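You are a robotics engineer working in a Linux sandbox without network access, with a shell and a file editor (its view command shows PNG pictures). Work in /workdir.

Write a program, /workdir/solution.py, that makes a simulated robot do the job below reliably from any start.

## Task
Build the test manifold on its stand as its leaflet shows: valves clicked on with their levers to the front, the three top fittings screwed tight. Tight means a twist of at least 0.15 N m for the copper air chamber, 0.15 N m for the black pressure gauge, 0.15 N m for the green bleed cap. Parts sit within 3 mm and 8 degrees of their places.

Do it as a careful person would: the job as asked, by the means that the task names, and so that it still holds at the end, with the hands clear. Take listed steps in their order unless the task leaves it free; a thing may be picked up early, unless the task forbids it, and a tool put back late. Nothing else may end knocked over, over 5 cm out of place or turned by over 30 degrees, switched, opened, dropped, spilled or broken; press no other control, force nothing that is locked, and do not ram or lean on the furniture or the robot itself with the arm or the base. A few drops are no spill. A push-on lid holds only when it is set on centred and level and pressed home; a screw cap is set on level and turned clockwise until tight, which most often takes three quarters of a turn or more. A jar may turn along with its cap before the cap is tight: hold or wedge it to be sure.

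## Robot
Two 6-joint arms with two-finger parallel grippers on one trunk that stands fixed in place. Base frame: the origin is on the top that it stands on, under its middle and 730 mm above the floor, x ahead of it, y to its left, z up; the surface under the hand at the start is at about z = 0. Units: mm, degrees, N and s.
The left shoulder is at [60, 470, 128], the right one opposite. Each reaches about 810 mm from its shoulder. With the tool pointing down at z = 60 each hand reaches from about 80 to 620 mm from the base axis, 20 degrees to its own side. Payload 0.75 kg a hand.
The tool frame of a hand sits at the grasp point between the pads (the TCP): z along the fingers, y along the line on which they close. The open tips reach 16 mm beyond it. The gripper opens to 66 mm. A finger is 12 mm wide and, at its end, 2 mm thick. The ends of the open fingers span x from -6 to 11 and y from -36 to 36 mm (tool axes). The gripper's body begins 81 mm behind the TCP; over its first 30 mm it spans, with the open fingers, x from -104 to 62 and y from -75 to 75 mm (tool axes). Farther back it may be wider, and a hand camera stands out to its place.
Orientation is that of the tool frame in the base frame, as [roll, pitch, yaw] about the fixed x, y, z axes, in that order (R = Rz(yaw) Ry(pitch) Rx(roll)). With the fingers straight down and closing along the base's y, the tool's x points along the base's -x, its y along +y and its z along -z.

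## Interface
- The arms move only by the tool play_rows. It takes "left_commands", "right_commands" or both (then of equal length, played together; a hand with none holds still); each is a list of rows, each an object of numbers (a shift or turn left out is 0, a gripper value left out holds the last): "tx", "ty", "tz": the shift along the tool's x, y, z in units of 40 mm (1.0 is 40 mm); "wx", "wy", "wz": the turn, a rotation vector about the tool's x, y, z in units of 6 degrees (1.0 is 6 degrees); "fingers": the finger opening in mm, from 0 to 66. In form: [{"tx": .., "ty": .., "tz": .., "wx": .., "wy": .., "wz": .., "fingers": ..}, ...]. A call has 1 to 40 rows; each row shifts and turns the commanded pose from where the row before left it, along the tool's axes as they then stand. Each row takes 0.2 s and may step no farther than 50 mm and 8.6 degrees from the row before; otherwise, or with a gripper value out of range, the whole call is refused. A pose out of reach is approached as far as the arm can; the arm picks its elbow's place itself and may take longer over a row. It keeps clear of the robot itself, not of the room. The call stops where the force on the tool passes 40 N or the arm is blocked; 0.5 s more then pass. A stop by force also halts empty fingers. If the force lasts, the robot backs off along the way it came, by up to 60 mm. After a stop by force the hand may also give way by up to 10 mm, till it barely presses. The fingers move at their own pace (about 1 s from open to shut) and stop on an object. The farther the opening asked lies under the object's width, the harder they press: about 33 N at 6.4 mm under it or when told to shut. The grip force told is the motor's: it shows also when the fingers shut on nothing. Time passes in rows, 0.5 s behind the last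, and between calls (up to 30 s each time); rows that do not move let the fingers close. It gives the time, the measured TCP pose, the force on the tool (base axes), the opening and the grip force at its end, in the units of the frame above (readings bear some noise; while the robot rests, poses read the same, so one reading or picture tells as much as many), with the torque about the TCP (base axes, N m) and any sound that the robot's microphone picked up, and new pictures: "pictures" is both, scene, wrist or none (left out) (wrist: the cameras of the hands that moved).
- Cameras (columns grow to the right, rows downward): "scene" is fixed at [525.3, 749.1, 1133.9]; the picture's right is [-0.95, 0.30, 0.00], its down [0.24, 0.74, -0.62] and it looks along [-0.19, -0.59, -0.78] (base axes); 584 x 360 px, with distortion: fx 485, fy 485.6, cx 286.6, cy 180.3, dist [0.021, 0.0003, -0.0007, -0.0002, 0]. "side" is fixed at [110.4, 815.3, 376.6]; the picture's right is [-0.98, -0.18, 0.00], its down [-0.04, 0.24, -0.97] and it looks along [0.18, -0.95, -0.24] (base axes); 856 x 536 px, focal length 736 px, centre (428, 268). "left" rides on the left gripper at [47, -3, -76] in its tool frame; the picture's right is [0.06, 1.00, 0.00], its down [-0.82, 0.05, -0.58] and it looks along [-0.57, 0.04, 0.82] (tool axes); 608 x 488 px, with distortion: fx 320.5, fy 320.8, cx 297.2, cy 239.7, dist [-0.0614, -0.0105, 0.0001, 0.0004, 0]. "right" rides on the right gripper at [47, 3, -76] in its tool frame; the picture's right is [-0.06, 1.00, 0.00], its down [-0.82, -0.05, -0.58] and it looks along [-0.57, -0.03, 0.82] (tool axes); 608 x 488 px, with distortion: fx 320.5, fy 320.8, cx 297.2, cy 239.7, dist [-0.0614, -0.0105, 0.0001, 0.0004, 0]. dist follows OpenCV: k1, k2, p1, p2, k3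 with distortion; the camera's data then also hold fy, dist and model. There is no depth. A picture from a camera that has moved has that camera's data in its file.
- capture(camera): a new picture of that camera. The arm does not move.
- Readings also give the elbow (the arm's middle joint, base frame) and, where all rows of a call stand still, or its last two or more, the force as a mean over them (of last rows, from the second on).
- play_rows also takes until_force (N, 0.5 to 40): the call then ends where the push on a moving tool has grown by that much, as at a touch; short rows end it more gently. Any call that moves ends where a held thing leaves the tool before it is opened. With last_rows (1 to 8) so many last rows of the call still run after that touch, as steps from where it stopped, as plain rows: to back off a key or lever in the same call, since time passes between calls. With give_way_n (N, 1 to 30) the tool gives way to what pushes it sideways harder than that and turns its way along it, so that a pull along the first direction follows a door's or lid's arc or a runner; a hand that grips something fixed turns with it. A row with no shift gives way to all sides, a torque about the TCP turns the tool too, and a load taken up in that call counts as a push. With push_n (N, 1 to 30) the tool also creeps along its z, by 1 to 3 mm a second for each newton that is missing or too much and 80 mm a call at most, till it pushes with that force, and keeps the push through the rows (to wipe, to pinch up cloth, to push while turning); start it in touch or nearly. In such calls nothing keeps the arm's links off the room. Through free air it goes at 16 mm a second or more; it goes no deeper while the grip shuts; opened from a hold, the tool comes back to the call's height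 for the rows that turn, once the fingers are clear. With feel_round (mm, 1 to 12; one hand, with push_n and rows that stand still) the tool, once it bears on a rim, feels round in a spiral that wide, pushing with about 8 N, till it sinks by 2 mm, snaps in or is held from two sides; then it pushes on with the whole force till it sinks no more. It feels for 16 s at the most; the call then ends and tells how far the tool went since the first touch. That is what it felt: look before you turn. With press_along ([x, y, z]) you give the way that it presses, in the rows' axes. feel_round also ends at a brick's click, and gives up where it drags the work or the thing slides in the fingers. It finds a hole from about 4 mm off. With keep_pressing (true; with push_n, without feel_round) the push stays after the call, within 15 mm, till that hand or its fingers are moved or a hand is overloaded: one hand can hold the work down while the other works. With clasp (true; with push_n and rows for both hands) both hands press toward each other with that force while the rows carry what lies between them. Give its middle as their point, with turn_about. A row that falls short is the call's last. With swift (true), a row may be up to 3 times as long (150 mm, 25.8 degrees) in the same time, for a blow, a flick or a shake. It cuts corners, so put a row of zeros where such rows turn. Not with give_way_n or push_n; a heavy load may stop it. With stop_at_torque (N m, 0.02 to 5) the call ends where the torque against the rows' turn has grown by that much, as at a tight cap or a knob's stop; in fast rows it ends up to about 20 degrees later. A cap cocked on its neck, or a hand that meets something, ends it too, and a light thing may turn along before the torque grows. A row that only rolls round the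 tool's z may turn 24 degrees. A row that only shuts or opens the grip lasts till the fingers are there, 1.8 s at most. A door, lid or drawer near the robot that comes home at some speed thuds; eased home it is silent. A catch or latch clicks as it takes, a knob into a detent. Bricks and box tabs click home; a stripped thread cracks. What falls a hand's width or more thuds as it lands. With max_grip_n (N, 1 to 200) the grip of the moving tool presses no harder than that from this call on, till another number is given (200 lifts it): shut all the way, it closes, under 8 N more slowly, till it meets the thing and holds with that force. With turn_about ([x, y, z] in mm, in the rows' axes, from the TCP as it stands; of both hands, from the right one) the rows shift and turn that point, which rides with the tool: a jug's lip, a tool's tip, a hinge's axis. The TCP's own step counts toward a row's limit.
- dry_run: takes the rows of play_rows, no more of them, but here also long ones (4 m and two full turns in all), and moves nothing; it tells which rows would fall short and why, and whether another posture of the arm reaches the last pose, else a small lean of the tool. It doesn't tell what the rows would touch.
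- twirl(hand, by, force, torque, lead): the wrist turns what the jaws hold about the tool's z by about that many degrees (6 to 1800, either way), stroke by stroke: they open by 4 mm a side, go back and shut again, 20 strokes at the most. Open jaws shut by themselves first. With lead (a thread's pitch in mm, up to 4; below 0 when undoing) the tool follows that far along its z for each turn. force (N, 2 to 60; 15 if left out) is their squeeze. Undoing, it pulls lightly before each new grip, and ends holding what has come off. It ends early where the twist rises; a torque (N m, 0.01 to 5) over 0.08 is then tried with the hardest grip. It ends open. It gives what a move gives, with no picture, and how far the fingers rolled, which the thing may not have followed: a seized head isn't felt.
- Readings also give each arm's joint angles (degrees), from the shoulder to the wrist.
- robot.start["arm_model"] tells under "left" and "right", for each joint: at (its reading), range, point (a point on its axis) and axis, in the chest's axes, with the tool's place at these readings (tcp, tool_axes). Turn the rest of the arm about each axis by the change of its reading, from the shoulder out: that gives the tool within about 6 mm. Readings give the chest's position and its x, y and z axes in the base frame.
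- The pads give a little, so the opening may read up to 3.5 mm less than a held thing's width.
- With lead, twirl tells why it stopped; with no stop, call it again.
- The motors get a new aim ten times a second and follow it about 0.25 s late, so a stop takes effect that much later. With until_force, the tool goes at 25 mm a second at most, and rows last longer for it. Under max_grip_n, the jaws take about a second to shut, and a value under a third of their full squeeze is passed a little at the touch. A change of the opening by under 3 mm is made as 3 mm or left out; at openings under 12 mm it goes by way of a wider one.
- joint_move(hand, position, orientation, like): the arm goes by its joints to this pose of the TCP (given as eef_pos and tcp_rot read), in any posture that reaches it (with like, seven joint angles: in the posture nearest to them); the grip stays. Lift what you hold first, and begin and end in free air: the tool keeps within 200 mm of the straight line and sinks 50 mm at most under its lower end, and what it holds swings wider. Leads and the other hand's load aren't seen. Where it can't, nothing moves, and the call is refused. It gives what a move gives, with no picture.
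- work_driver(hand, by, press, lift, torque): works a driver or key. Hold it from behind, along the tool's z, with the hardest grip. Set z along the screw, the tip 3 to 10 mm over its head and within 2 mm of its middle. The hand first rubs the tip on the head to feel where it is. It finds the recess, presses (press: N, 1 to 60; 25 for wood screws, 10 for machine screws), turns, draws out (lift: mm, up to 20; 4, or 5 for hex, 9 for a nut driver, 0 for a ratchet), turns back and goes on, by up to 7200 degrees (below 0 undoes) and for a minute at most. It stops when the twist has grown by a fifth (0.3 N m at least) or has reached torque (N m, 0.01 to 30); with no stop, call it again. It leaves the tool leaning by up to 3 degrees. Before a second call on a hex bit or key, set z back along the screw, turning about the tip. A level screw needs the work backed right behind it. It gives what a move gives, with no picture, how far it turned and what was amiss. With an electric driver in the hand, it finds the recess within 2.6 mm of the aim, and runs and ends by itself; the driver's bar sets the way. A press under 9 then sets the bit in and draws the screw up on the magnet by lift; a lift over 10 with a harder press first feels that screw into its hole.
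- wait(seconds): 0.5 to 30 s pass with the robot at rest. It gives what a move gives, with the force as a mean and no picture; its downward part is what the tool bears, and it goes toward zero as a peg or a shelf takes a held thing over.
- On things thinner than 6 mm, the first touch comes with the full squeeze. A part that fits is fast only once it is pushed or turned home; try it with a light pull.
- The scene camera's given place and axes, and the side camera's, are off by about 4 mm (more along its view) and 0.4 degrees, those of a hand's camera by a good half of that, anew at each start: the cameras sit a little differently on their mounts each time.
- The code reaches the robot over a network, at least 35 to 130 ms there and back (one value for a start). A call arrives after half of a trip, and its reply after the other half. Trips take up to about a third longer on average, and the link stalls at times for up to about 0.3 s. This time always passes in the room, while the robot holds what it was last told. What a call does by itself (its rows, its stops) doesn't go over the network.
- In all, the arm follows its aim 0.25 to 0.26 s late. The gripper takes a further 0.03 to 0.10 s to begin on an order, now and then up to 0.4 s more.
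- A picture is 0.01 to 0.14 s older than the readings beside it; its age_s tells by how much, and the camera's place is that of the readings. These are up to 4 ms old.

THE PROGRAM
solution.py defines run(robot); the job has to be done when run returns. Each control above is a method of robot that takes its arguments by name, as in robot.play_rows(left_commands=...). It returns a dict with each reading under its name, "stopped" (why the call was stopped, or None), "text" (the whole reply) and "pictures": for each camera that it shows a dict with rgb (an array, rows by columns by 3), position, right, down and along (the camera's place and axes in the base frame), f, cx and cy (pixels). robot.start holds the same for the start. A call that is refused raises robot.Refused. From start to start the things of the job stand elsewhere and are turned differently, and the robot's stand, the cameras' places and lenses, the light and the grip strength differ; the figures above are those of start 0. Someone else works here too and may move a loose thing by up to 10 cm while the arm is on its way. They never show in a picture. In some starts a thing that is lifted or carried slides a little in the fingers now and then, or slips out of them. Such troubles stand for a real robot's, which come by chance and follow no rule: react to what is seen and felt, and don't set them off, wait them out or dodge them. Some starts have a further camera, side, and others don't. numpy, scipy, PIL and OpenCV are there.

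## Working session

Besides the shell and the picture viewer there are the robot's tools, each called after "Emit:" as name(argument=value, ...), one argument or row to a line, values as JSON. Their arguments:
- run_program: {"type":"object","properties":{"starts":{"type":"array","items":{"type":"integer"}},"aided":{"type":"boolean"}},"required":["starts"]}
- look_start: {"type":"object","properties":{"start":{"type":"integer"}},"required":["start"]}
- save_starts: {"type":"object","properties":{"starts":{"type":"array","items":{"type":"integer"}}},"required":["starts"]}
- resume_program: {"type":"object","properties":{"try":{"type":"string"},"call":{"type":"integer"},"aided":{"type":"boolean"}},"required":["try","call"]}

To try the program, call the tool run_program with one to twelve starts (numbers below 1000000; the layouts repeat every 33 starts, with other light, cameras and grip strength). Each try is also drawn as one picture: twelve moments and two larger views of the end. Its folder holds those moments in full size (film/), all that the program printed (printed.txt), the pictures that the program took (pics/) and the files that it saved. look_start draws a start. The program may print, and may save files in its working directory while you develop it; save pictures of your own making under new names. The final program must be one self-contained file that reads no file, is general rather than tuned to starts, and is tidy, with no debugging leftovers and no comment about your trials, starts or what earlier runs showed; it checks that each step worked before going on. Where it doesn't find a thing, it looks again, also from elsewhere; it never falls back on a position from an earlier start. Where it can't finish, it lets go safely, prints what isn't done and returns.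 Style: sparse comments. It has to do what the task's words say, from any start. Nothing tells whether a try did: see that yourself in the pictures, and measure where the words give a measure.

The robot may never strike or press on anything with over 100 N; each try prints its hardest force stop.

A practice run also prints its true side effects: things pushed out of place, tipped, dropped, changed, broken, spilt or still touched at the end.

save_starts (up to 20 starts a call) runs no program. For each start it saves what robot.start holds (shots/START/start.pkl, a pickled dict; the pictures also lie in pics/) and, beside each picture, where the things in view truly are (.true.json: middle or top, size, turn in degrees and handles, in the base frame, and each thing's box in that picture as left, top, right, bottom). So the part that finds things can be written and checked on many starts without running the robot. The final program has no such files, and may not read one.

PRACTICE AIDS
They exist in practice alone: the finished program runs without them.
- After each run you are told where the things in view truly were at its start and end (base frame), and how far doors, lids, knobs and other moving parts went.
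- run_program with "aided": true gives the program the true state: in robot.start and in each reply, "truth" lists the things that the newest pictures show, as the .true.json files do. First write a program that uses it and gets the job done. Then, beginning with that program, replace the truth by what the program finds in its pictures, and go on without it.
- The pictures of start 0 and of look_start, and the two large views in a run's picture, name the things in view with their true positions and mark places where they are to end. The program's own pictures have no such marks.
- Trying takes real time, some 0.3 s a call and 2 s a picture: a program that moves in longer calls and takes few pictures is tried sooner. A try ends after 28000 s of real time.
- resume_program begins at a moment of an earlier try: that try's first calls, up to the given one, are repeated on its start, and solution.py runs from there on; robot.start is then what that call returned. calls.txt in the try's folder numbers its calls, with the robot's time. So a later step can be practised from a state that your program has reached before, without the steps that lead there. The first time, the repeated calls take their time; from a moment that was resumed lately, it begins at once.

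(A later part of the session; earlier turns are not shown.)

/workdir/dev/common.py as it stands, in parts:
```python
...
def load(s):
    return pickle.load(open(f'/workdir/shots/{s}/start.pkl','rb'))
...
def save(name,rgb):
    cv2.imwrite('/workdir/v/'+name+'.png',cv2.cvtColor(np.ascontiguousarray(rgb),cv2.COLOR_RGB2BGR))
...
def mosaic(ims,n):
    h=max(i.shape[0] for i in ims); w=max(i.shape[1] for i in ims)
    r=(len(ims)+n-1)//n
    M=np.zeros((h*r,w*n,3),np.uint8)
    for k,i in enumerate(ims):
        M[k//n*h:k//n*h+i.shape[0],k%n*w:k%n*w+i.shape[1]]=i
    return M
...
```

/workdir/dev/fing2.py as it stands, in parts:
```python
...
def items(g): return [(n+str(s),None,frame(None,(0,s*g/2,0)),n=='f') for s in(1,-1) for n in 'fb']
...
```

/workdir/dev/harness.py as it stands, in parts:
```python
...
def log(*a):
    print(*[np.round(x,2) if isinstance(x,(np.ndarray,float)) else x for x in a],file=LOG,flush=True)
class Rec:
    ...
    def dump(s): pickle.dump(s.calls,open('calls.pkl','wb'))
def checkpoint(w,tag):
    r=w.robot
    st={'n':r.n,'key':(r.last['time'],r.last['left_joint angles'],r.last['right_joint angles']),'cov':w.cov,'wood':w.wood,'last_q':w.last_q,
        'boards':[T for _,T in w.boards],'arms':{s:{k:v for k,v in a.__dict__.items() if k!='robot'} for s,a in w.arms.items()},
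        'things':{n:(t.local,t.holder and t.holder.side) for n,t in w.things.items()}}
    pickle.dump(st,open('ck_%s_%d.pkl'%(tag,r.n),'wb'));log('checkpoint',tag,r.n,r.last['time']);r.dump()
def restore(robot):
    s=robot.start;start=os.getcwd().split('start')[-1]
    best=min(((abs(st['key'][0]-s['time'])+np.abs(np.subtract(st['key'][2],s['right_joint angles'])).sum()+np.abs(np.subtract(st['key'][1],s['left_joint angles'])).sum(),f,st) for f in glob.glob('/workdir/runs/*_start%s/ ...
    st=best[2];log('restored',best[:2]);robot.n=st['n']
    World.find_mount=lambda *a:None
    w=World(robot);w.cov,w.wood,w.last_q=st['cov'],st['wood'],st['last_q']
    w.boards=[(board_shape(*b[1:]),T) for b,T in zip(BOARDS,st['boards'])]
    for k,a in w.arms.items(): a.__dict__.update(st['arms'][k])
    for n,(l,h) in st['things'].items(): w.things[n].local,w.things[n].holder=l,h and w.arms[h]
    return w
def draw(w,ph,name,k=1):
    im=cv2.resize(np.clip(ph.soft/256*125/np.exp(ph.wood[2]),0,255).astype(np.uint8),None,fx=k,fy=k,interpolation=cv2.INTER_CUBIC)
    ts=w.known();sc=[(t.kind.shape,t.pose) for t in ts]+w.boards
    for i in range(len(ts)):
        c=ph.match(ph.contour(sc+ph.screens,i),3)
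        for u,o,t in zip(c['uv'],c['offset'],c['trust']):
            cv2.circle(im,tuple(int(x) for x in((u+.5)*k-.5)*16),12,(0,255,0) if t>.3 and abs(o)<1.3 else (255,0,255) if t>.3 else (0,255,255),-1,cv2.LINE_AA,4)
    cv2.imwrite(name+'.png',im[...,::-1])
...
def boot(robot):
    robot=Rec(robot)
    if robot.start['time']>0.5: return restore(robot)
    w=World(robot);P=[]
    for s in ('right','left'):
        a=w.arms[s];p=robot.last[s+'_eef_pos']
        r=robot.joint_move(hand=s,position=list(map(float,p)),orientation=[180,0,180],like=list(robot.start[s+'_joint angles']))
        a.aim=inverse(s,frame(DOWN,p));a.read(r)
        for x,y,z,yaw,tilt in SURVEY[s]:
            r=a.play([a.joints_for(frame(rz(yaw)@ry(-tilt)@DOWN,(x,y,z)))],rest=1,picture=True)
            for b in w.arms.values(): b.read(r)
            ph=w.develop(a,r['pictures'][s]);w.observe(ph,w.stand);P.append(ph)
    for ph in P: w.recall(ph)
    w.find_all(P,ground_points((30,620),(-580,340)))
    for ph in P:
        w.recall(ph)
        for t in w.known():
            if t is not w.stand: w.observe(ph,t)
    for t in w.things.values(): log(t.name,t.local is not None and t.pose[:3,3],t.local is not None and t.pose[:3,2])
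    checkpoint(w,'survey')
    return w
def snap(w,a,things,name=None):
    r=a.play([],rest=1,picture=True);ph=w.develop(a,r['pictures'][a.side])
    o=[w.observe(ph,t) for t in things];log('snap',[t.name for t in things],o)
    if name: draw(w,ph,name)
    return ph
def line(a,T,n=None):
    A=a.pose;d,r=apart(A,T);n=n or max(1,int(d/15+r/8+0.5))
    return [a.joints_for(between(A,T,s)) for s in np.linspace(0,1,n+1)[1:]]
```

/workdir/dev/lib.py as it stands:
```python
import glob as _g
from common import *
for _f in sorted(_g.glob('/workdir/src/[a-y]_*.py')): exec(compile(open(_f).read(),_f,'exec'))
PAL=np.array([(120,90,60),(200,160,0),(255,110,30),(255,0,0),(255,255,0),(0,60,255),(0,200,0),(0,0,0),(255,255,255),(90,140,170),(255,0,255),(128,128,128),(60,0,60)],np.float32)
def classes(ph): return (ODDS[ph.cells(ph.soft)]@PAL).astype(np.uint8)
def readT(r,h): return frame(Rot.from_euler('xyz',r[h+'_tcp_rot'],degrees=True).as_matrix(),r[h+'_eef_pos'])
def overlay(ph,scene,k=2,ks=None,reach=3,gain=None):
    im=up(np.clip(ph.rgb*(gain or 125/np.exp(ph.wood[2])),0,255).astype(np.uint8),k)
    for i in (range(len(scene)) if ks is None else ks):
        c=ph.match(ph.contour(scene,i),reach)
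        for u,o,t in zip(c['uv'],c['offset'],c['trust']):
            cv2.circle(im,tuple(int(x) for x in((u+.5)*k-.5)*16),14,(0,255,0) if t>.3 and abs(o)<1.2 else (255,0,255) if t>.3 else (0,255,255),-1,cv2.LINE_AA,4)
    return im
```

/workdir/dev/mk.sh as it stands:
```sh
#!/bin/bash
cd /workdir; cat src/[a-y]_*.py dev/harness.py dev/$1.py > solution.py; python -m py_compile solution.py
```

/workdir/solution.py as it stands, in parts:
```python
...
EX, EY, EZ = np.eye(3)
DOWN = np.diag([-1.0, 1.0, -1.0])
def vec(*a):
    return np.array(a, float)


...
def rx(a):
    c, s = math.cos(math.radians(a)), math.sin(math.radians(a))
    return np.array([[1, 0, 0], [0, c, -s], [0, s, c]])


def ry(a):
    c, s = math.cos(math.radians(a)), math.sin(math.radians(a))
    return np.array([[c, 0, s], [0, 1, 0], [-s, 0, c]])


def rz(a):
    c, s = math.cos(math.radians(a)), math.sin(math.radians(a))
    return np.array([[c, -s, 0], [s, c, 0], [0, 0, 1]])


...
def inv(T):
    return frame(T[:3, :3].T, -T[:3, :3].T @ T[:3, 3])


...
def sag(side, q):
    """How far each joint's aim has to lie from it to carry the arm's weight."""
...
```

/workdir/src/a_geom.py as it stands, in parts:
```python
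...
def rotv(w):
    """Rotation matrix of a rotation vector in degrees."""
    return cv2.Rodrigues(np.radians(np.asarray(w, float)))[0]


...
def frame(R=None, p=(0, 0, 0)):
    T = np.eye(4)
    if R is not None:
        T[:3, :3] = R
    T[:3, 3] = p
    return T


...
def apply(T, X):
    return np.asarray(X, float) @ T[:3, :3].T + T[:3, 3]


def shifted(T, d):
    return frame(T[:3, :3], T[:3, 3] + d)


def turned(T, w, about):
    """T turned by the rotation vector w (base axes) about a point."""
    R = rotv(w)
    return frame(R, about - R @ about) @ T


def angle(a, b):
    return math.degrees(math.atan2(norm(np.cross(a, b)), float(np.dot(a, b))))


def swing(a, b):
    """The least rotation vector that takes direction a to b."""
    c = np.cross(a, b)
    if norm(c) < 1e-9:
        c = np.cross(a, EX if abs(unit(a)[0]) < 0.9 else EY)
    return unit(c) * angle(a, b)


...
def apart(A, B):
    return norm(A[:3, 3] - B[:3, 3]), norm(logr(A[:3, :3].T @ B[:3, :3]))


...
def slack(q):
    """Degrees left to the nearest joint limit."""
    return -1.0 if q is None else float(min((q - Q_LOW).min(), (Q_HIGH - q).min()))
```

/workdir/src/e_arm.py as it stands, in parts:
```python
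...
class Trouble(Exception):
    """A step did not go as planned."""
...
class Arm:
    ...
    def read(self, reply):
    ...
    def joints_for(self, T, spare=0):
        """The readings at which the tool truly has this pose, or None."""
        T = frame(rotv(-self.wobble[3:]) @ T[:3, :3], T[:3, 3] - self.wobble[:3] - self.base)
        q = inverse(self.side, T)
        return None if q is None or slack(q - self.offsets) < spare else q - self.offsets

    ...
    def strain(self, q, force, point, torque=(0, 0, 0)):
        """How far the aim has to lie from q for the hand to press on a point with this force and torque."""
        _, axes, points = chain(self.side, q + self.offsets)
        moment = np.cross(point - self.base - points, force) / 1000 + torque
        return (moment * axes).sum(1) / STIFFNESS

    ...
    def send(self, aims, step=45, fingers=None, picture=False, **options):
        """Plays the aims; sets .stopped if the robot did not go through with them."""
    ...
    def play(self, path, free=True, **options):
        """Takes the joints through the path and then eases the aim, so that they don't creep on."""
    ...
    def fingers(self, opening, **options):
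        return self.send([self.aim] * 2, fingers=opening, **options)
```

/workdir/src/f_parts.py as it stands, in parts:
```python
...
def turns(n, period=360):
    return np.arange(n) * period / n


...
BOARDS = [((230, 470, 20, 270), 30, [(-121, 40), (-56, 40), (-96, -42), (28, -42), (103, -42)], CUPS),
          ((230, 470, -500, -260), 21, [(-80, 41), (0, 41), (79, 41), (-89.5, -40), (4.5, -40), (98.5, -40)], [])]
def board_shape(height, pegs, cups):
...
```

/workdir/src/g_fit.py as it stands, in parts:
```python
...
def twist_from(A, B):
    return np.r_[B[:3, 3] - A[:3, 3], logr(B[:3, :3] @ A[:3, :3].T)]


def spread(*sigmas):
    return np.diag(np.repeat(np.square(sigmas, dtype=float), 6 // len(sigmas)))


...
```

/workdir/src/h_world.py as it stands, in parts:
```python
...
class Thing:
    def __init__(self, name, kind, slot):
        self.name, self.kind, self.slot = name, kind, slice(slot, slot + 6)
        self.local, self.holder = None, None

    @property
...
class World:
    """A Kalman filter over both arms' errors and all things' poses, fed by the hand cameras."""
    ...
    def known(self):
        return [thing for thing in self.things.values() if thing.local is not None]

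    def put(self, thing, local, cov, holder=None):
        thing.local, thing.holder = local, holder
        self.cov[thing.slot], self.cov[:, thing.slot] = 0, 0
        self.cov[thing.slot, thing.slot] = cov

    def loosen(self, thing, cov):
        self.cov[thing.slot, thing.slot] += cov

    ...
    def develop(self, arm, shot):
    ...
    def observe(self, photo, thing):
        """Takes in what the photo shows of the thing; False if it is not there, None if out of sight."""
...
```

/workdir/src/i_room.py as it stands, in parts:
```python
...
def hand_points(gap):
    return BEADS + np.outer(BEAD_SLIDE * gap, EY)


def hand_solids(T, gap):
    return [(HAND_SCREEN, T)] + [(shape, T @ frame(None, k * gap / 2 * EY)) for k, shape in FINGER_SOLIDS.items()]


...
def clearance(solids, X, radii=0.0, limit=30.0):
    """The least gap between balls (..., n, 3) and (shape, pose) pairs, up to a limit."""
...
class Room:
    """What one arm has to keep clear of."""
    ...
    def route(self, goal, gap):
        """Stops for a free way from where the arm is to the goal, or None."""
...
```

```bash
cd /workdir; cat > src/j_plan.py <<'E'

# ---------------------------------------------------------------- planning grasps

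PAD = vec(2.0, 0, 8)
BACK, LIFT, SPARE = 55.0, 45.0, 6.0
ALONG_TUBE = frame(ry(90), (0, 0, 2))
# round stretches to take a part by: their axis, their radius, and places along it with a cost each
VALVE_GRIPS = [(np.eye(4), 13.3, [(25, 0), (-25, 0)]), (np.eye(4), 15.9, [(-2, 0)])]
GRIPS = {
    'red': VALVE_GRIPS, 'yellow': VALVE_GRIPS, 'blue': VALVE_GRIPS,
    'pipe': [(np.eye(4), 7.6, [(33, 0), (-33, 0), (10, 0.1), (-10, 0.1)])],
    'sleeve': [(np.eye(4), 16.8, [(15, 0), (-15, 0)])],
    'header': [(ALONG_TUBE, 12.8, [(0, 0), (40, 1), (-40, 1)]), (np.eye(4), 13.1, [(-23, 0.2)])],
    'chamber': [(np.eye(4), 13.1, [(16, 0), (-6, 0.1)])],
    'gauge': [(np.eye(4), 24.7, [(9.5, 0)]), (np.eye(4), 11.2, [(-12, 0.4)])],
    'cap': [(np.eye(4), 15.1, [(10, 0), (7, 0.1)]), (np.eye(4), 11.1, [(-8, 0.2)])],
}
MEETING_PLACES = [(215, 0, 215), (215, 90, 200), (215, -90, 200), (300, 130, 230), (180, 0, 300), (300, 60, 380)]


class Grasp:
    """A pose of the tool in a part's frame."""

    def __init__(self, pose, width, cost=0.0, key=None):
        self.pose, self.width, self.cost, self.key = pose, width, cost, key
        self.opening = min(66.0, width + 2 * SPARE)


def backed(T, far):
    return shifted(T, -far * T[:3, 2])


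def list_grasps(thing):
    found, shape = [], thing.kind.shape
    for axis, radius, places in GRIPS[thing.sort]:
        hand = hand_points(2 * radius + 2.5)
        for (place, cost), lean, depth in itertools.product(places, range(-165, 181, 15), (0, 3.5)):
            if depth and radius > 10:
                continue
            key = (radius, place, lean, depth)
            poses = [axis @ frame(R, place * EZ - R @ (PAD + depth * EZ))
                     for R in (rz(turn) @ ry(lean) @ DOWN for turn in turns(24))]
            gaps = clearance([(shape, np.eye(4))], np.array([apply(T, hand) for T in poses[:1 if thing.round else 24]]),
                             BEAD_RADII * (BEADS[:, 2] < -45), 2.0)
            found += [Grasp(T, 2 * radius, cost + depth / 10, key if thing.round else key + (k,))
                      for k, T in enumerate(poses) if gaps[0 if thing.round else k] > 0]
    return found


def strain_of(q):
    """A cost for postures near the joints' limits."""
    return max(0.0, 1 - slack(q) / 20) ** 2 + 0.15 * (q[3] / 90) ** 2 + 0.05 * (q[5] / 150) ** 4


class Planner:
    """Chooses the grasps by which a part gets from where it is to a goal, with handovers if need be."""

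    def __init__(self, world, thing, goal, barred=()):
        self.world, self.thing, self.goal, self.barred = world, thing, goal, barred
        thing.kind.grasps = self.grasps = getattr(thing.kind, 'grasps', None) or list_grasps(thing)
        self.rooms = {arm: Room(world, arm, [thing], beside=[]) for arm in world.arms.values()}
        self.seats, self.onwards, self.finals = {}, {}, {}

    def seat(self, arm, grasp):
        """The cost of setting the part in with this grasp, and the part's pose for that."""
        if grasp.key is None or (arm, grasp.key) not in self.seats:
            self.seats[arm, grasp.key] = self.goal.best_way(self.rooms[arm], grasp)
        return self.seats[arm, grasp.key]

    def final_grasps(self, arm):
        if arm not in self.finals:
            costs = [(grasp.cost + self.seat(arm, grasp)[0], grasp) for grasp in self.grasps]
            self.finals[arm] = sorted((pair for pair in costs if pair[0] < 10), key=lambda pair: pair[0])
        return self.finals[arm]

    def elbow_room(self, hold, grasp):
        """The gap between a hand that holds the part and one that comes to take it."""
        points = hand_points(grasp.opening)
        gap = 30.0
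        for width, far, away in ((hold.width, 0, 0), (hold.opening, 0, 0), (hold.width, 25, 0), (hold.opening, 0, 25)):
            X = apply(backed(grasp.pose, far), hand_points(grasp.width) if width > hold.width else points)
            gap = min(gap, clearance(hand_solids(backed(hold.pose, away), width), X, 1.6 * BEAD_RADII, 12.0))
            if gap < 3:
                break
        return gap

    def meeting(self, giver, hold, grasp):
        """The cost of the best pose in the air for a handover, and that pose of the part."""
        taker, a, b = giver.mate, hold.pose[:3, 2], grasp.pose[:3, 2]
        level = rotv(swing(a - b, EY if giver.side == 'right' else -EY))
        ways = [rz(yaw) @ rx(tip) @ ry(roll) @ level for yaw in (0, 25, -25) for tip in (0, 30, -30) for roll in turns(12)]
        ways = [R for R in ways if max(R[2] @ a, R[2] @ b) < 0.2]
        for k, place in enumerate(MEETING_PLACES):
            options = []
            for R in ways:
                T = frame(R, place - R @ grasp.pose[:3, 3])
                first = giver.joints_for(T @ hold.pose, 8)
                second = None if first is None else taker.joints_for(T @ grasp.pose, 8)
                if second is not None:
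                    options.append((0.1 * k + strain_of(first) + strain_of(second), T, first, second))
            for cost, T, first, second in sorted(options, key=lambda option: option[0])[:6]:
                lines = [arm.line(backed(T @ g.pose, BACK), T @ g.pose, 4) for arm, g in ((giver, hold), (taker, grasp))]
                if None in lines:
                    continue
                points = apply(T, self.thing.kind.skin)
                if min(self.rooms[giver].gaps(lines[0][::2], 66).min(), self.rooms[taker].gaps(lines[1][::2], 66).min(),
                       clearance(self.rooms[giver].solids, points), points[:, 2].min() - 40) > 20:
                    return cost, T
        return np.inf, None

    def onward(self, arm, hold, passes, bound=10.0):
        """The cheapest way on from a hold: its cost, and the other hand's grasp and the meeting if it is needed."""
        best = (self.seat(arm, hold)[0], None, None)
        if passes == 0 or best[0] < 1:
            return best
        options = self.final_grasps(arm.mate)
        if passes > 1 and self.final_grasps(arm):
            floor, upright = 1 + self.final_grasps(arm)[0][0], hold.pose[:3, 2]
            options = options + [(floor + g.cost + 0.3 * abs(g.pose[2, 2]) + 0.1 * (1 + g.pose[:3, 2] @ upright), g)
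                                 for g in self.grasps[::2] if abs(g.pose[2, 2]) < 0.6 and g.pose[:3, 2] @ upright < 0.1]
            options.sort(key=lambda pair: pair[0])
        tried = 0
        for floor, grasp in options:
            if 1 + floor + 0.15 >= min(best[0], bound) or tried > 8:
                break
            if (arm.mate, grasp.key) in self.barred or grasp.pose[:3, 2] @ hold.pose[:3, 2] > 0.5:
                continue
            gap = self.elbow_room(hold, grasp)
            if gap < 3:
                continue
            cost = 1 + grasp.cost + 0.7 * (1 - gap / 12) ** 2
            rest = self.onward_cached(arm.mate, grasp, passes - 1)
            if cost + rest + 0.15 < min(best[0], bound):
                tried += 1
                extra, T = self.meeting(arm, hold, grasp)
                if cost + rest + extra < best[0]:
                    best = (cost + rest + extra, grasp, T)
        return best

    def onward_cached(self, arm, grasp, passes):
        if (arm, grasp.key, passes) not in self.onwards:
            self.onwards[arm, grasp.key, passes] = self.onward(arm, grasp, passes)[0]
        return self.onwards[arm, grasp.key, passes]

    def reach_in(self, arm, grasp):
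        """The cost of taking the part up from where it lies with this grasp, and the opening to come with."""
        T, room = self.thing.pose @ grasp.pose, self.rooms[arm]
        lines = arm.line(backed(T, BACK), T, 3), arm.line(T, shifted(T, LIFT * EZ), 3)
        if None in lines:
            return np.inf, None
        for opening in (grasp.opening, grasp.width + SPARE):
            gap = room.gaps(lines[0][-1:], opening, 10.0)[0]
            if gap > 1.5:
                gap = min(gap, room.gaps(lines[0][:-1] + lines[1][1:], opening, 10.0).min())
            if gap > 1.5:
                return 0.8 * (1 - min(gap, 8) / 8) ** 2 + 0.4 * (opening < grasp.opening), opening
        return np.inf, None

    def pick(self):
        """The best first grasp: its whole cost, the arm, the grasp and the opening."""
        options, pose = [], self.thing.pose
        floors = {arm: min([pair[0] for pair in self.final_grasps(arm)[:1]] + [10]) for arm in self.rooms}
        for grasp in self.grasps:
            T = pose @ grasp.pose
            lean = angle(T[:3, 2], -EZ)
            for arm in self.rooms if lean < 80 else ():
                q = None if (arm, grasp.key) in self.barred else arm.joints_for(T, 3)
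                if q is not None:
                    cost = grasp.cost + (lean / 60) ** 2 + 0.5 * (T[2, 1] / 0.5) ** 2 + strain_of(q)
                    floor = min(self.seat(arm, grasp)[0], 1.15 + floors[arm.mate], 2.3 + floors[arm])
                    options.append((cost + floor, cost, arm, grasp))
        best = (10.0, None, None, None)
        for floor, cost, arm, grasp in sorted(options, key=lambda option: option[0]):
            if floor >= best[0] - 0.1:
                break
            if cost + self.onwards.get((arm, grasp.key, 2), 0) < best[0]:
                extra, opening = self.reach_in(arm, grasp)
                if floor + extra < best[0] and cost + extra + self.onward_cached(arm, grasp, 2) < best[0]:
                    best = (cost + extra + self.onward_cached(arm, grasp, 2), arm, grasp, opening)
        return best


class Goal:
    """Where a part is to sit, and how far over that it starts to go in."""

    def __init__(self, thing, pose, entry):
        self.thing, self.pose, self.entry = thing, pose, entry
        spins = [rz(a) for a in (turns(24) if thing.round else (0, 180) if thing.sort == 'header' else (0,))]
        flips = (0, 180) if thing.sort in ('pipe', 'sleeve') else (0,)
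        self.variants = np.array([frame(R @ rx(a)) for R in spins for a in flips])

    def best_way(self, room, grasp):
        arm, options = room.arm, []
        for variant in self.variants[(self.variants[:, 2, :3] @ grasp.pose[:3, 2]) < -0.7]:
            T = self.pose @ variant @ grasp.pose
            ends = [arm.joints_for(shifted(T, rise * EZ), 4) for rise in (-3, self.entry + HOVER)]
            if ends[0] is not None and ends[1] is not None:
                lean = angle(T[:3, 2], -EZ)
                options.append(((lean / 28) ** 2 + strain_of(ends[0]) + strain_of(ends[1]), variant))
        best = (np.inf, None)
        for cost, variant in sorted(options, key=lambda option: option[0]):
            if cost > best[0] - 0.05:
                break
            T = self.pose @ variant @ grasp.pose
            lines = arm.line(T, shifted(T, (self.entry + HOVER) * EZ), 3), arm.line(T, backed(T, 35), 3)
            if None not in lines:
                gap = room.gaps(lines[0][::2] + lines[1][1:], grasp.opening, 10.0).min()
                cost += 0.8 * (1 - gap / 10) ** 2
                if gap > 2 and cost < best[0]:
                    best = (cost, variant)
        return best


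HOVER = 14.0
E
python - <<'E'
p='/workdir/src/h_world.py';s=open(p).read()
s=s.replace("""        self.local, self.holder = None, None
""","""        self.sort = name.split()[0]
        self.round = self.sort in ('pipe', 'sleeve', 'chamber', 'gauge', 'cap')
        self.local, self.holder = None, None
""")
open(p,'w').write(s)
E
cd dev; cat >> lib.py <<'E'
class Fake:
    def __init__(s,st): s.start=st;s.n=0
def from_ck(f):
    st=pickle.load(open(f,'rb'));s=int(f.split('start')[-1].split('/')[0]);fm=World.find_mount;World.find_mount=lambda *a:None
    w=World(Fake(load(s)));World.find_mount=fm;w.cov,w.wood,w.last_q=st['cov'],st['wood'],st['last_q']
    w.boards=[(board_shape(*b[1:]),T) for b,T in zip(BOARDS,st['boards'])]
    for k,a in w.arms.items(): a.__dict__.update({k:v for k,v in st['arms'][k].items() if k!='mate'})
    for n,(l,h) in st['things'].items(): w.things[n].local,w.things[n].holder=l,h and w.arms[h]
    return w
E
sed -i "s/if k!='robot'}/if k not in('robot','mate')}/" harness.py
cat > t2.py <<'E'
from lib import *
import time
for s in (4,14):
  w=from_ck(f'/workdir/runs/010_start{s}/ck_survey_20.pkl')
  for n,y,z,en in (('red',80,65,19),('yellow',0,65,19),('blue',-80,65,19),('pipe 1',80,130,20),('pipe 2',0,130,20),('pipe 3',-80,130,20),('sleeve 1',80,127,80),('header',0,192,20),('chamber',80,250,12),('cap',-80,226,12)):
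    t=w.things[n]
    if t.local is None: continue
    g=Goal(t,w.stand.pose@frame(rz(90 if n=='header' else 180),(0,y,z)),en)
    t0=time.time();P=Planner(w,t,g);t1=time.time();c,a,gr,op=P.pick();t2=time.time()
    o=[]
    while a is not None:
        o.append('%s%s'%(a.side[0],gr.key));_,nx,T=P.onward(a,gr,2)
        if nx is None: break
        o.append('[%.0f]'%P.elbow_room(gr,nx));a,gr=a.mate,nx
    print(s,n,len(P.grasps),'%.1f %.1fs cost %.2f'%(t1-t0,t2-t1,c),*o)
    t.local=g.pose
E
export OMP_NUM_THREADS=1 OPENBLAS_NUM_THREADS=1; python t2.py
```

```text
4 red 952 0.4 1.3s cost 0.35 r(13.3, 25, -15, 0, 15)
4 yellow 952 0.4 1.2s cost 1.12 l(13.3, -25, 75, 0, 7) [12] r(13.3, 25, 0, 0, 15)
4 blue 952 0.4 1.4s cost 1.42 r(15.9, -2, -30, 0, 13)
4 pipe 1 4416 0.1 4.1s cost 1.40 r(7.6, 33, -30, 0)
4 pipe 2 4416 0.0 5.0s cost 1.64 l(7.6, 33, -15, 0) [12] r(7.6, -33, 180, 0)
4 pipe 3 4416 0.0 4.5s cost 1.64 l(7.6, 33, -15, 0) [12] r(7.6, -33, 180, 0)
4 sleeve 1 1152 0.0 0.9s cost 2.54 r(16.8, 15, -90, 0) [7] l(16.8, -15, 90, 0) [10] r(16.8, 15, 0, 0)
4 header 814 0.8 0.5s cost 0.00 r(12.8, 0, -90, 0, 0)
4 chamber 1152 0.0 1.6s cost 3.12 r(13.1, 16, -60, 0) [7] l(13.1, -6, -105, 0) [5] r(13.1, -6, 0, 0)
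4 cap 1368 0.0 0.3s cost 0.13 r(15.1, 10, 0, 0)
14 red 952 0.4 1.7s cost 0.00 l(15.9, -2, 0, 0, 11)
14 yellow 952 0.4 1.2s cost 1.24 l(13.3, -25, -90, 0, 19) [12] r(13.3, 25, 0, 0, 15)
14 blue 952 0.4 2.2s cost 2.81 r(13.3, 25, 45, 0, 7) [12] l(13.3, -25, -90, 0, 8) [12] r(13.3, 25, 0, 0, 15)
14 pipe 1 4416 0.1 3.6s cost 0.35 l(7.6, 33, -15, 0)
14 pipe 2 4416 0.0 4.6s cost 1.40 l(7.6, 33, -30, 0)
14 pipe 3 4416 0.0 4.1s cost 1.59 l(7.6, 33, 15, 0) [12] r(7.6, -33, 180, 0)
14 sleeve 1 1152 0.0 1.0s cost 0.41 r(16.8, 15, -15, 0)
14 header 814 0.8 0.5s cost 0.00 r(12.8, 0, -90, 0, 0)
14 chamber 1152 0.0 2.0s cost 2.62 r(13.1, -6, -90, 0) [7] l(13.1, 16, -30, 0)
14 cap 1368 0.0 0.2s cost 0.00 r(15.1, 10, 0, 0)
```

```bash
cd /workdir; cat > src/k_hands.py <<'E'

# ---------------------------------------------------------------- handling

PARK = {'left': frame(rz(-30) @ DOWN, (230, 340, 270)), 'right': frame(rz(30) @ DOWN, (230, -400, 270))}
SQUEEZE = {'sleeve': 12}


class Hands:
    """Moves, looks, grasps and handovers, each of them checked."""

    def __init__(self, robot):
        self.robot, self.world = robot, World(robot)
        self.widths = {}

    def load(self, arm):
        return next((thing for thing in self.world.known() if thing.holder is arm), None)

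    def check(self, arm):
        thing = self.load(arm)
        if thing is not None and arm.gap < thing.width - 6:
            self.world.put(thing, None, spread(0))
            raise Trouble(f'the {thing.name} slipped out')
        if arm.stopped:
            raise Trouble(f'the {arm.side} arm was stopped: {arm.stopped}')

    def go(self, arm, q, fingers=None):
        if q is None:
            raise Trouble('out of reach')
        if np.abs(q - arm.q).max() > 0.5:
            stops = Room(self.world, arm).route(q, max(arm.gap, fingers or 0))
            if stops is None:
                raise Trouble('no free way')
            arm.play(stops, fingers=fingers, step=45 if self.load(arm) is None else 30)
        elif fingers is not None:
            arm.fingers(fingers)
        self.check(arm)

    def park(self, arm):
        if apart(arm.pose, PARK[arm.side])[0] > 15:
            self.go(arm, arm.joints_for(PARK[arm.side]))

    def slide(self, arm, T, step=15, **options):
        path = arm.line(arm.pose, T)
        if path is None:
            raise Trouble('out of reach')
        arm.play(path[1:], step=step, **options)
        self.check(arm)

    def settle(self, arm, T, tolerance=1.0, tries=4):
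        for _ in range(tries):
            far, turn = apart(arm.pose, T)
            trace('settle', twist_from(arm.pose, T))
            if far < tolerance and turn < tolerance:
                break
            self.slide(arm, T, 8)

    def snap(self, arm):
        reply = arm.send([arm.aim], picture=True)
        return self.world.develop(arm, reply['pictures'][arm.side])

    def see_load(self, arm, thing, photo=None):
        """Measures how a held part sits in the fingers."""
        photo = photo or self.snap(arm)
        for doubt in (spread(0.5, 0.1, 0.5, 0.3, 1, 0.3), spread(6, 0.5, 6, 3, 20, 3)):
            self.world.loosen(thing, doubt)
            seen = self.world.observe(photo, thing)
            if seen:
                break
        trace('photo', photo, 'load')
        return seen

    def take_hold(self, arm, thing, grasp):
        arm.fingers(0, max_grip_n=SQUEEZE.get(thing.sort, 200))
        arm.send([arm.aim] * 3)
        trace('grip', thing.name, grasp.width, arm.gap, arm.grip)
        if not grasp.width - 7 < arm.gap < grasp.width + 7:
            return False
        local = inv(arm.pose) @ thing.pose
        middle = apply(local, apply(grasp.pose, PAD))
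        axis = local[:3, :3] @ grasp.axis
        local = shifted(turned(local, swing(axis, axis * (1, 0, 1)), middle), -middle[1] * EY)
        self.world.put(thing, local, spread(1.5, 0.5, 1.5, 1.5, 3, 1.5), arm)
        thing.width = arm.gap
        return True

    def hold_of(self, thing):
        return Grasp(inv(thing.local), thing.width)

    def pick(self, arm, thing, grasp, opening):
        world = self.world
        self.park(arm.mate)
        self.go(arm, arm.joints_for(backed(thing.pose @ grasp.pose, BACK)), opening)
        expected, photo = thing.pose, self.snap(arm)
        world.loosen(thing, spread(0.5, 1))
        seen = world.observe(photo, thing)
        trace('photo', photo, 'pick')
        if not seen:
            raise Trouble(f'the {thing.name} is not where it was')
        T = thing.pose @ grasp.pose
        self.slide(arm, backed(T, 30))
        self.settle(arm, backed(T, 30), 2.0, 2)
        self.slide(arm, T, 10)
        self.settle(arm, T, 1.2, 2)
        if not self.take_hold(arm, thing, grasp):
            raise Trouble(f'the {thing.name} was missed')
        self.slide(arm, shifted(arm.pose, LIFT * EZ), 10)
        self.see_load(arm, thing)

    def hand_over(self, giver, thing, grasp, meeting):
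        world, taker = self.world, giver.mate
        self.park(taker)
        self.go(giver, giver.joints_for(meeting @ inv(thing.local)))
        self.see_load(giver, thing)
        self.go(taker, taker.joints_for(backed(thing.pose @ grasp.pose, BACK)), grasp.opening)
        if not self.see_load(taker, thing):
            raise Trouble(f'the {thing.name} is not seen in the hand')
        self.slide(taker, backed(thing.pose @ grasp.pose, 30))
        self.see_load(taker, thing)
        self.settle(taker, backed(thing.pose @ grasp.pose, 30), 2.0, 2)
        self.slide(taker, thing.pose @ grasp.pose, 8)
        self.settle(taker, thing.pose @ grasp.pose, 1.2, 2)
        opening = thing.width + 2 * SPARE
        if not self.take_hold(taker, thing, grasp):
            raise Trouble(f'the {thing.name} was missed')
        giver.fingers(opening)
        self.slide(giver, backed(giver.pose, BACK), 10)
        self.check(taker)
        self.see_load(giver, thing)
        self.see_load(taker, thing)

    def fetch(self, thing, goal):
        """Gets the part into a hand that can set it in; gives that arm and the part's pose at the goal."""
        planner = Planner(self.world, thing, goal)
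        if thing.holder is None:
            cost, arm, grasp, opening = planner.pick()
            trace('pick', thing.name, cost, arm and arm.side, grasp and grasp.key)
            if arm is None:
                raise Trouble(f'no way to take the {thing.name}')
            self.pick(arm, thing, grasp, opening)
        for passes in (2, 2, 1, 0):
            arm, hold = thing.holder, self.hold_of(thing)
            cost, grasp, meeting = planner.onward(arm, hold, passes)
            trace('onward', cost, grasp and grasp.key, hold.pose[:3, 3], hold.pose[:3, 2])
            if cost == np.inf:
                break
            if grasp is None:
                return arm, goal.pose @ planner.seat(arm, hold)[1]
            self.hand_over(arm, thing, grasp, meeting)
        raise Trouble(f'no way to bring the {thing.name}')
E
python - <<'E'
p='/workdir/src/j_plan.py';s=open(p).read()
s=s.replace('''    def __init__(self, pose, width, cost=0.0, key=None):
        self.pose, self.width, self.cost, self.key = pose, width, cost, key
''','''    def __init__(self, pose, width, cost=0.0, key=None, axis=EZ):
        self.pose, self.width, self.cost, self.key, self.axis = pose, width, cost, key, axis
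''').replace("key if thing.round else key + (k,))","key if thing.round else key + (k,), axis[:3, 2])")
open(p,'w').write(s)
p='/workdir/dev/harness.py';s=open(p).read()
s=s.replace("'things':{n:(t.local,t.holder and t.holder.side) for n,t in w.things.items()}}","'things':{n:(t.local,t.holder and t.holder.side) for n,t in w.things.items()},'widths':{n:getattr(t,'width',0) for n,t in w.things.items()}}")
s=s.replace("w.things[n].local,w.things[n].holder=l,h and w.arms[h]\n","w.things[n].local,w.things[n].holder=l,h and w.arms[h];w.things[n].width=st.get('widths',{}).get(n,0)\n")
s=s.replace("for k,a in w.arms.items(): a.__dict__.update(st['arms'][k])","for k,a in w.arms.items(): a.__dict__.update({x:y for x,y in st['arms'][k].items() if x!='mate'})")
s=s.replace("""a.play([a.joints_for(frame(rz(yaw)@ry(-tilt)@DOWN,(x,y,z)))],rest=1,picture=True)""","""a.play([a.joints_for(frame(rz(yaw)@ry(-tilt)@DOWN,(x,y,z)))],picture=True)""")
s=s[:s.index('def snap(w,a')]
s+='''W=[None];NP=[0]
def trace(what,*a):
    if what=='reply':
        r=a[1];x=[l for l in r['text'].split('\\n') if not l.startswith(('left_','right_','time','chest')) and 'picture' not in l.lower()]
        if x: log('  reply',a[0],r['time'],' | '.join(x)[:400])
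    elif what=='photo':
        NP[0]+=1;draw(W[0],a[0],'p%03d_%s'%(NP[0],a[1]));log('  photo',NP[0])
    elif what=='observe':
        f=a[1];log('  observe',a[0],'share %.2f n %.0f surprise %.1f'%(f.share,f.points,f.surprise))
    elif what not in('find','best','board'): log(' ',what,*a)
def hands(robot):
    h=Hands.__new__(Hands);h.world=W[0]=boot(robot);h.robot=h.world.robot;return h
'''
open(p,'w').write(s)
E
cat > dev/exp_seat.py <<'E'
def run(robot):
    h=hands(robot);w=h.world
    t=w.things['yellow'];g=Goal(t,w.stand.pose@frame(rz(180),(0,0,65)),19)
    try:
        a,G=h.fetch(t,g)
        h.park(a.mate)
        H=shifted(G,(g.entry+HOVER)*EZ)
        h.go(a,a.joints_for(H@inv(t.local)))
        ph=h.snap(a);w.observe(ph,w.stand);h.see_load(a,t,ph)
        H=shifted(w.stand.pose@frame(rz(180),(0,0,65)),(g.entry+4)*EZ)
        h.slide(a,H@inv(t.local),8);h.settle(a,H@inv(t.local),0.6)
        checkpoint(w,'hover')
        st=lambda:(inv(w.stand.pose)@t.pose)
        for dz in (8,4,4,4,4,4,4):
            H=shifted(H,-dz*EZ);a.play(a.line(a.pose,H@inv(t.local))[1:],step=5,free=False)
            log('down',H[2,3],st()[:3,3],st()[:3,2],a.force)
        for F in (5,10,15,20,25,30):
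            P=w.stand.pose@frame(rz(180),(0,0,st()[2,3]));q=a.joints_for(P@inv(t.local))
            a.send([q+sag(a.side,q)+a.strain(q,-F*EZ,apply(P,(0,0,-35)))]*4,step=5)
            log('push',F,st()[:3,3],st()[:3,2],a.force)
        q=a.q;a.send([q+sag(a.side,q)]*4,step=5);log('relax',st()[:3,3],a.force)
        a.fingers(t.width+12);w.put(t,t.pose,spread(2,3));h.slide(a,backed(a.pose,50),10)
        ph=h.snap(a);w.observe(ph,w.stand);w.observe(ph,t);trace('photo',ph,'done');log('final',st()[:3,3],st()[:3,2],st()[:3,0])
        checkpoint(w,'yellow')
    finally: w.robot.dump()
E
dev/mk.sh exp_seat
```

```text
(no output)
```

Emit:
resume_program(
  try="010_start4",
  call=20,
)

```text
start 4: the program crashed; ended at 47 s after 0 calls; force stops 0; side effects: none; picture: runs/011_start4/film.png
truly, at the start (base frame, mm): copper pipe middle [487.0, 110.0, 62.0], turned -86.0 degrees; copper pipe middle [431.0, 105.0, 62.0], turned -86.0 degrees; copper pipe middle [376.0, 101.0, 62.0], turned -86.0 degrees; foam pipe sleeve middle [176.0, -192.0, 27.0], turned -20.0 degrees; foam pipe sleeve middle [450.0, -142.0, 16.0], turned -94.0 degrees; brass header middle [408.0, -454.0, 44.0], turned -178.0 degrees; red shut-off valve middle [402.0, 21.0, 47.0], turned -86.0 degrees; yellow shut-off valve middle [207.0, 29.0, 19.0], turned 137.0 degrees; blue shut-off valve middle [477.0, 27.0, 47.0], turned -86.0 degrees; copper air chamber middle [265.0, -261.0, 14.0], turned -19.0 degrees; black pressure gauge middle [242.0, -198.0, 19.0], turned -123.0 degrees; green bleed cap middle [439.0, -210.0, 14.0], turned 101.0 degrees; pipe peg board middle [376.0, 61.0, 15.0], turned -86.0 degrees; fittings peg board middle [348.0, -445.0, 11.0],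 turned -82.0 degrees; blue touch-up pot middle [355.0, 275.0, 24.0], turned -90.0 degrees; owners label middle [470.0, 285.0, 75.0], turned -90.0 degrees
truly, at the end (base frame, mm): copper pipe middle [487.0, 110.0, 62.0], turned -86.0 degrees; copper pipe middle [431.0, 105.0, 62.0], turned -86.0 degrees; copper pipe middle [376.0, 101.0, 62.0], turned -86.0 degrees; foam pipe sleeve middle [176.0, -192.0, 27.0], turned -20.0 degrees; foam pipe sleeve middle [450.0, -142.0, 16.0], turned -94.0 degrees; brass header middle [408.0, -454.0, 44.0], turned -178.0 degrees; red shut-off valve middle [402.0, 21.0, 47.0], turned -86.0 degrees; yellow shut-off valve middle [207.0, 29.0, 19.0], turned 137.0 degrees; blue shut-off valve middle [477.0, 27.0, 47.0], turned -86.0 degrees; copper air chamber middle [265.0, -261.0, 14.0], turned -19.0 degrees; black pressure gauge middle [242.0, -198.0, 19.0], turned -123.0 degrees; green bleed cap middle [439.0, -210.0, 14.0], turned 101.0 degrees; owners label middle [470.0, 285.0, 75.0], turned -90.0 degrees; blue touch-up pot middle [355.0, 275.0, 24.0], turned -90.0 degrees; red key box middle [260.0, 275.0, 15.0], turned -87.0 degrees; green touch-up pot middle [355.0, 365.0, 24.0], turned -90.0 degrees
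Traceback (most recent call last):
  File "solution.py", line 1737, in run
    h=hands(robot);w=h.world
  File "solution.py", line 1735, in hands
    h=Hands.__new__(Hands);h.world=W[0]=boot(robot);h.robot=h.world.robot;return h
                                        ~~~~^^^^^^^
  File "solution.py", line 1705, in boot
    if robot.start['time']>0.5: return restore(robot)
                                       ~~~~~~~^^^^^^^
  File "solution.py", line 1685, in restore
    w=World(robot);w.cov,w.wood,w.last_q=st['cov'],st['wood'],st['last_q']
  File "solution.py", line 977, in __init__
    self.find_mount(arm, robot.start['pictures'][side])
                         ~~~~~~~~~~~~~~~~~~~~~~~^^^^^^
KeyError: 'right'
```

```bash
cd /workdir; d=$(ls -d runs/* | tail -1); echo $d; cut -c1-260 $d/log.txt
```

```text
runs/011_start4
restored (np.float64(0.0), '/workdir/runs/010_start4/ck_survey_20.pkl')
```

```bash
cd /workdir; sed -i "s/    World.find_mount=lambda \*a:None/    World.find_mount=lambda *a:None;robot.start=dict(s,pictures={'left':0,'right':0})/" dev/harness.py; dev/mk.sh exp_seat; cat > dev/last.sh <<'E'
#!/bin/bash
cd /workdir; d=$(ls -d runs/*${1:+_start$1} | tail -1); echo $d; cut -c1-${2:-240} $d/log.txt
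E
chmod +x dev/last.sh; wc -l solution.py
```

```text
1760 solution.py
```

Emit:
resume_program(
  try="010_start4",
  call=20,
)

```text
start 4: the program ran to its end; ended at 156 s after 54 calls; force stops 0; side effects: none; picture: runs/012_start4/film.png
truly, at the start (base frame, mm): copper pipe middle [487.0, 110.0, 62.0], turned -86.0 degrees; copper pipe middle [431.0, 105.0, 62.0], turned -86.0 degrees; copper pipe middle [376.0, 101.0, 62.0], turned -86.0 degrees; foam pipe sleeve middle [176.0, -192.0, 27.0], turned -20.0 degrees; foam pipe sleeve middle [450.0, -142.0, 16.0], turned -94.0 degrees; brass header middle [408.0, -454.0, 44.0], turned -178.0 degrees; red shut-off valve middle [402.0, 21.0, 47.0], turned -86.0 degrees; yellow shut-off valve middle [207.0, 29.0, 19.0], turned 137.0 degrees; blue shut-off valve middle [477.0, 27.0, 47.0], turned -86.0 degrees; copper air chamber middle [265.0, -261.0, 14.0], turned -19.0 degrees; black pressure gauge middle [242.0, -198.0, 19.0], turned -123.0 degrees; green bleed cap middle [439.0, -210.0, 14.0], turned 101.0 degrees; pipe peg board middle [376.0, 61.0, 15.0], turned -86.0 degrees; fittings peg board middle [348.0, -445.0, 11.0], turned -82.0 degrees; blue touch-up pot middle [355.0, 275.0, 24.0], turned -90.0 degrees; owners label middle [470.0, 285.0, 75.0], turned -90.0 degrees
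truly, at the end (base frame, mm): copper pipe middle [487.0, 110.0, 62.0], turned -86.0 degrees; copper pipe middle [431.0, 105.0, 62.0], turned -86.0 degrees; copper pipe middle [376.0, 101.0, 62.0], turned -86.0 degrees; foam pipe sleeve middle [176.0, -192.0, 27.0], turned -20.0 degrees; foam pipe sleeve middle [450.0, -142.0, 16.0], turned -94.0 degrees; brass header middle [408.0, -454.0, 44.0], turned -178.0 degrees; red shut-off valve middle [402.0, 21.0, 47.0], turned -86.0 degrees; yellow shut-off valve middle [353.0, -191.0, 65.0], turned -78.0 degrees; blue shut-off valve middle [477.0, 26.0, 47.0], turned -86.0 degrees; copper air chamber middle [265.0, -261.0, 14.0], turned -19.0 degrees; black pressure gauge middle [242.0, -198.0, 19.0], turned -123.0 degrees; green bleed cap middle [439.0, -210.0, 14.0], turned 101.0 degrees; yellow knob box middle [260.0, 365.0, 18.0], turned -87.0 degrees; red key box middle [260.0, 275.0, 15.0], turned -87.0 degrees; green touch-up pot middle [355.0, 365.0, 24.0], turned -90.0 degrees; leaflet middle [642.0, -182.0, 133.0], turned -90.0 degrees
```

```bash
/workdir/dev/last.sh
```

```text
runs/012_start4
restored (np.float64(0.0), '/workdir/runs/010_start4/ck_survey_20.pkl')
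  pick yellow 1.12 left (13.3, -25, 75, 0, 7)
  reply right 51.8 right joints allow a turn about the tool's z of: [180.0, -160.0]
  reply left 57.5 left joints allow a turn about the tool's z of: [70.0, -270.0]
  reply left 58.4 left joints allow a turn about the tool's z of: [70.0, -270.0]
  observe yellow share 0.87 n 129 surprise 0.7
  photo 1
  reply left 60.3 left joints allow a turn about the tool's z of: [70.0, -270.0]
  settle [-0.01 -3.    0.87 -0.18 -0.19 -0.12]
  reply left 61.8 left joints allow a turn about the tool's z of: [70.0, -270.0]
  settle [-0.51 -2.98  0.46 -0.31 -0.01 -0.02]
  reply left 63.1 left joints allow a turn about the tool's z of: [70.0, -270.0]
  reply left 65.6 left joints allow a turn about the tool's z of: [70.0, -270.0]
  settle [-1.1   1.91 -1.49  0.35  0.34  0.05]
  reply left 67.0 left joints allow a turn about the tool's z of: [70.0, -270.0]
  settle [ 0.16  0.76 -1.31  0.02 -0.11 -0.13]
  reply left 68.4 left joints allow a turn about the tool's z of: [70.0, -270.0]
  reply left 69.6 left joints allow a turn about the tool's z of: [70.0, -270.0]
  reply left 70.8 left joints allow a turn about the tool's z of: [70.0, -270.0]
  grip yellow 26.6 24.3 33.3
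  reply left 73.6 left joints allow a turn about the tool's z of: [70.0, -270.0]
  reply left 74.4 left joints allow a turn about the tool's z of: [70.0, -270.0]
  observe yellow share 0.57 n 103 surprise 1.7
  photo 2
  onward 1.08 (13.3, 25, 0, 0, 17) [ -2.1    7.63 -24.21] [ 0.25 -0.92 -0.31]
  reply left 81.6 left joints allow a turn about the tool's z of: [280.0, -60.0]
  reply left 82.4 left joints allow a turn about the tool's z of: [280.0, -60.0]
  observe yellow share 0.61 n 107 surprise 0.5
  photo 3
  reply right 88.4 right joints allow a turn about the tool's z of: [310.0, -30.0]
  reply right 89.2 right joints allow a turn about the tool's z of: [310.0, -30.0]
  observe yellow share 0.55 n 109 surprise 1.6
  photo 4
  reply right 91.1 right joints allow a turn about the tool's z of: [310.0, -40.0]
  reply right 91.9 right joints allow a turn about the tool's z of: [310.0, -40.0]
  observe yellow share 0.60 n 113 surprise 1.1
  photo 5
  settle [-0.95  1.83 -0.5   0.54 -0.07  0.05]
  reply right 93.5 right joints allow a turn about the tool's z of: [310.0, -40.0]
  settle [ 0.63 -0.66 -1.7  -0.32  0.02  0.18]
  reply right 96.1 right joints allow a turn about the tool's z of: [310.0, -40.0]
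  settle [ 4.41  4.45 -6.39  0.36  0.18  0.22]
  reply right 97.8 right joints allow a turn about the tool's z of: [310.0, -30.0]
  settle [-1.08  0.95 -2.35  0.07  0.19  0.19]
  reply right 99.4 right joints allow a turn about the tool's z of: [310.0, -30.0]
  reply right 100.7 right joints allow a turn about the tool's z of: [310.0, -30.0]
  reply right 101.9 right joints allow a turn about the tool's z of: [310.0, -30.0]
  grip yellow 26.6 25.9 32.6
  reply left 103.1 left joints allow a turn about the tool's z of: [280.0, -60.0]
  reply left 106.3 left joints allow a turn about the tool's z of: [280.0, -60.0]
  reply left 107.1 left joints allow a turn about the tool's z of: [280.0, -60.0]
  observe yellow share 0.93 n 134 surprise 2.9
  photo 6
  reply right 108.1 right joints allow a turn about the tool's z of: [310.0, -30.0]
  observe yellow share 0.80 n 98 surprise 1.3
  photo 7
  onward 0.01 None [-1.06 -4.01 39.15] [ 0.    0.04 -1.  ]
  reply left 112.2 left joints allow a turn about the tool's z of: [180.0, -160.0]
  reply right 116.9 right joints allow a turn about the tool's z of: [210.0, -130.0]
  reply right 117.7 right joints allow a turn about the tool's z of: [210.0, -130.0]
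  observe stand share 0.80 n 148 surprise 1.2
  observe yellow share 0.94 n 89 surprise 0.8
  photo 8
  reply right 119.3 right joints allow a turn about the tool's z of: [210.0, -130.0]
  settle [ 0.03 -0.55 -0.64  0.02 -0.26 -0.08]
  reply right 120.7 right joints allow a turn about the tool's z of: [210.0, -130.0]
  settle [-1.06  0.11  1.62  0.06  0.14  0.09]
  reply right 122.1 right joints allow a turn about the tool's z of: [210.0, -130.0]
  settle [-0.09  1.04  0.78  0.42 -0.21  0.12]
  reply right 123.5 right joints allow a turn about the tool's z of: [210.0, -130.0]
  settle [ 0.46 -1.15  0.61 -0.2  -0.33 -0.  ]
  reply right 124.9 right joints allow a turn about the tool's z of: [210.0, -130.0]
checkpoint hover 57 124.9
  reply right 127.0 right joints allow a turn about the tool's z of: [210.0, -130.0]
down 80.0 [ 2.01  1.35 85.04] [-0.01 -0.    1.  ] [-0.3 -0.3 -0.4]
  reply right 128.8 right joints allow a turn about the tool's z of: [210.0, -130.0]
down 76.0 [ 3.01  4.42 84.47] [-0.02 -0.02  1.  ] [1.7 0.9 6.3]
  reply right 130.9 right joints allow a turn about the tool's z of: [210.0, -130.0]
down 72.0 [ 2.33  3.68 83.8 ] [-0.02 -0.02  1.  ] [0.8 0.  6.9]
  reply right 132.9 right joints allow a turn about the tool's z of: [210.0, -130.0]
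down 68.0 [ 3.41  5.92 83.  ] [-0.03 -0.03  1.  ] [-0.5  0.6 12.4]
  reply right 134.9 right joints allow a turn about the tool's z of: [210.0, -130.0]
down 64.0 [ 3.54  7.95 82.6 ] [-0.04 -0.04  1.  ] [-1.1  0.5 15.3]
  reply right 137.5 right joints allow a turn about the tool's z of: [210.0, -130.0]
down 60.0 [ 0.93  8.73 72.06] [-0.02 -0.03  1.  ] [-1.6  1.3  7.6]
  reply right 139.5 right joints allow a turn about the tool's z of: [210.0, -130.0]
down 56.0 [ 1.09  8.87 71.83] [-0.03 -0.03  1.  ] [-3.2 -1.2 12.3]
  reply right 141.3 right joints allow a turn about the tool's z of: [210.0, -130.0]
push 5 [-0.91  3.32 72.35] [-0.02 -0.01  1.  ] [ 0.42  0.82 -0.15]
  reply right 142.7 right joints allow a turn about the tool's z of: [210.0, -130.0]
push 10 [-0.77  3.26 72.27] [-0.01 -0.01  1.  ] [0.23 0.99 1.44]
  reply right 144.3 right joints allow a turn about the tool's z of: [210.0, -130.0]
push 15 [-0.75  2.99 71.48] [-0.01 -0.01  1.  ] [1.12 2.11 5.17]
  reply right 145.9 right joints allow a turn about the tool's z of: [210.0, -130.0]
push 20 [-0.73  2.37 68.07] [-0.  0.  1.] [0.44 1.56 9.05]
  reply right 147.5 right joints allow a turn about the tool's z of: [210.0, -130.0]
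push 25 [-0.64  1.54 66.22] [-0.  0.  1.] [ 1.12  0.95 16.41]
  reply right 149.1 right joints allow a turn about the tool's z of: [210.0, -130.0] | heard: snap
push 30 [-0.54  1.   61.5 ] [0. 0. 1.] [ 1.04  0.55 17.54]
  reply right 151.6 right joints allow a turn about the tool's z of: [210.0, -130.0]
relax [-0.57  0.77 61.79] [ 0.4  -0.84 -0.2 ]
  reply right 152.8 right joints allow a turn about the tool's z of: [210.0, -130.0]
  reply right 155.6 right joints allow a turn about the tool's z of: [210.0, -130.0]
  reply right 156.4 right joints allow a turn about the tool's z of: [210.0, -130.0]
  observe stand share 0.69 n 165 surprise 1.0
  observe yellow share 0.75 n 104 surprise 2.0
  photo 9
final [-0.9   0.57 65.11] [-0.03  0.02  1.  ] [-1.    0.01 -0.03]
checkpoint yellow 74 156.4
```

```bash
cd /workdir/dev; sed -i "s/and 'picture' not in l.lower()\]/and 'picture' not in l.lower() and 'joints allow' not in l]/" harness.py; cat > mos.py <<'E'
from common import *
import sys
d=sorted(glob.glob('/workdir/runs/'+sys.argv[1]+'*'))[-1];k=float(os.environ.get('K',0.66));H=int(os.environ.get('H',488))
ims=[]
for n in sys.argv[2:]:
    f=glob.glob(d+'/p%03d_*'%int(n))[0];im=cv2.resize(cv2.imread(f)[:H,:,::-1],None,fx=k,fy=k,interpolation=cv2.INTER_AREA);cv2.putText(im,os.path.basename(f)[1:-4],(3,14),0,0.5,(255,255,255));ims.append(im)
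save('m',mosaic(ims,min(len(ims),int(os.environ.get('N',3)))))
E
H=360 K=0.8 python mos.py 012 1 2 4 5 6 7 8 9
```

```text
(no output)
```

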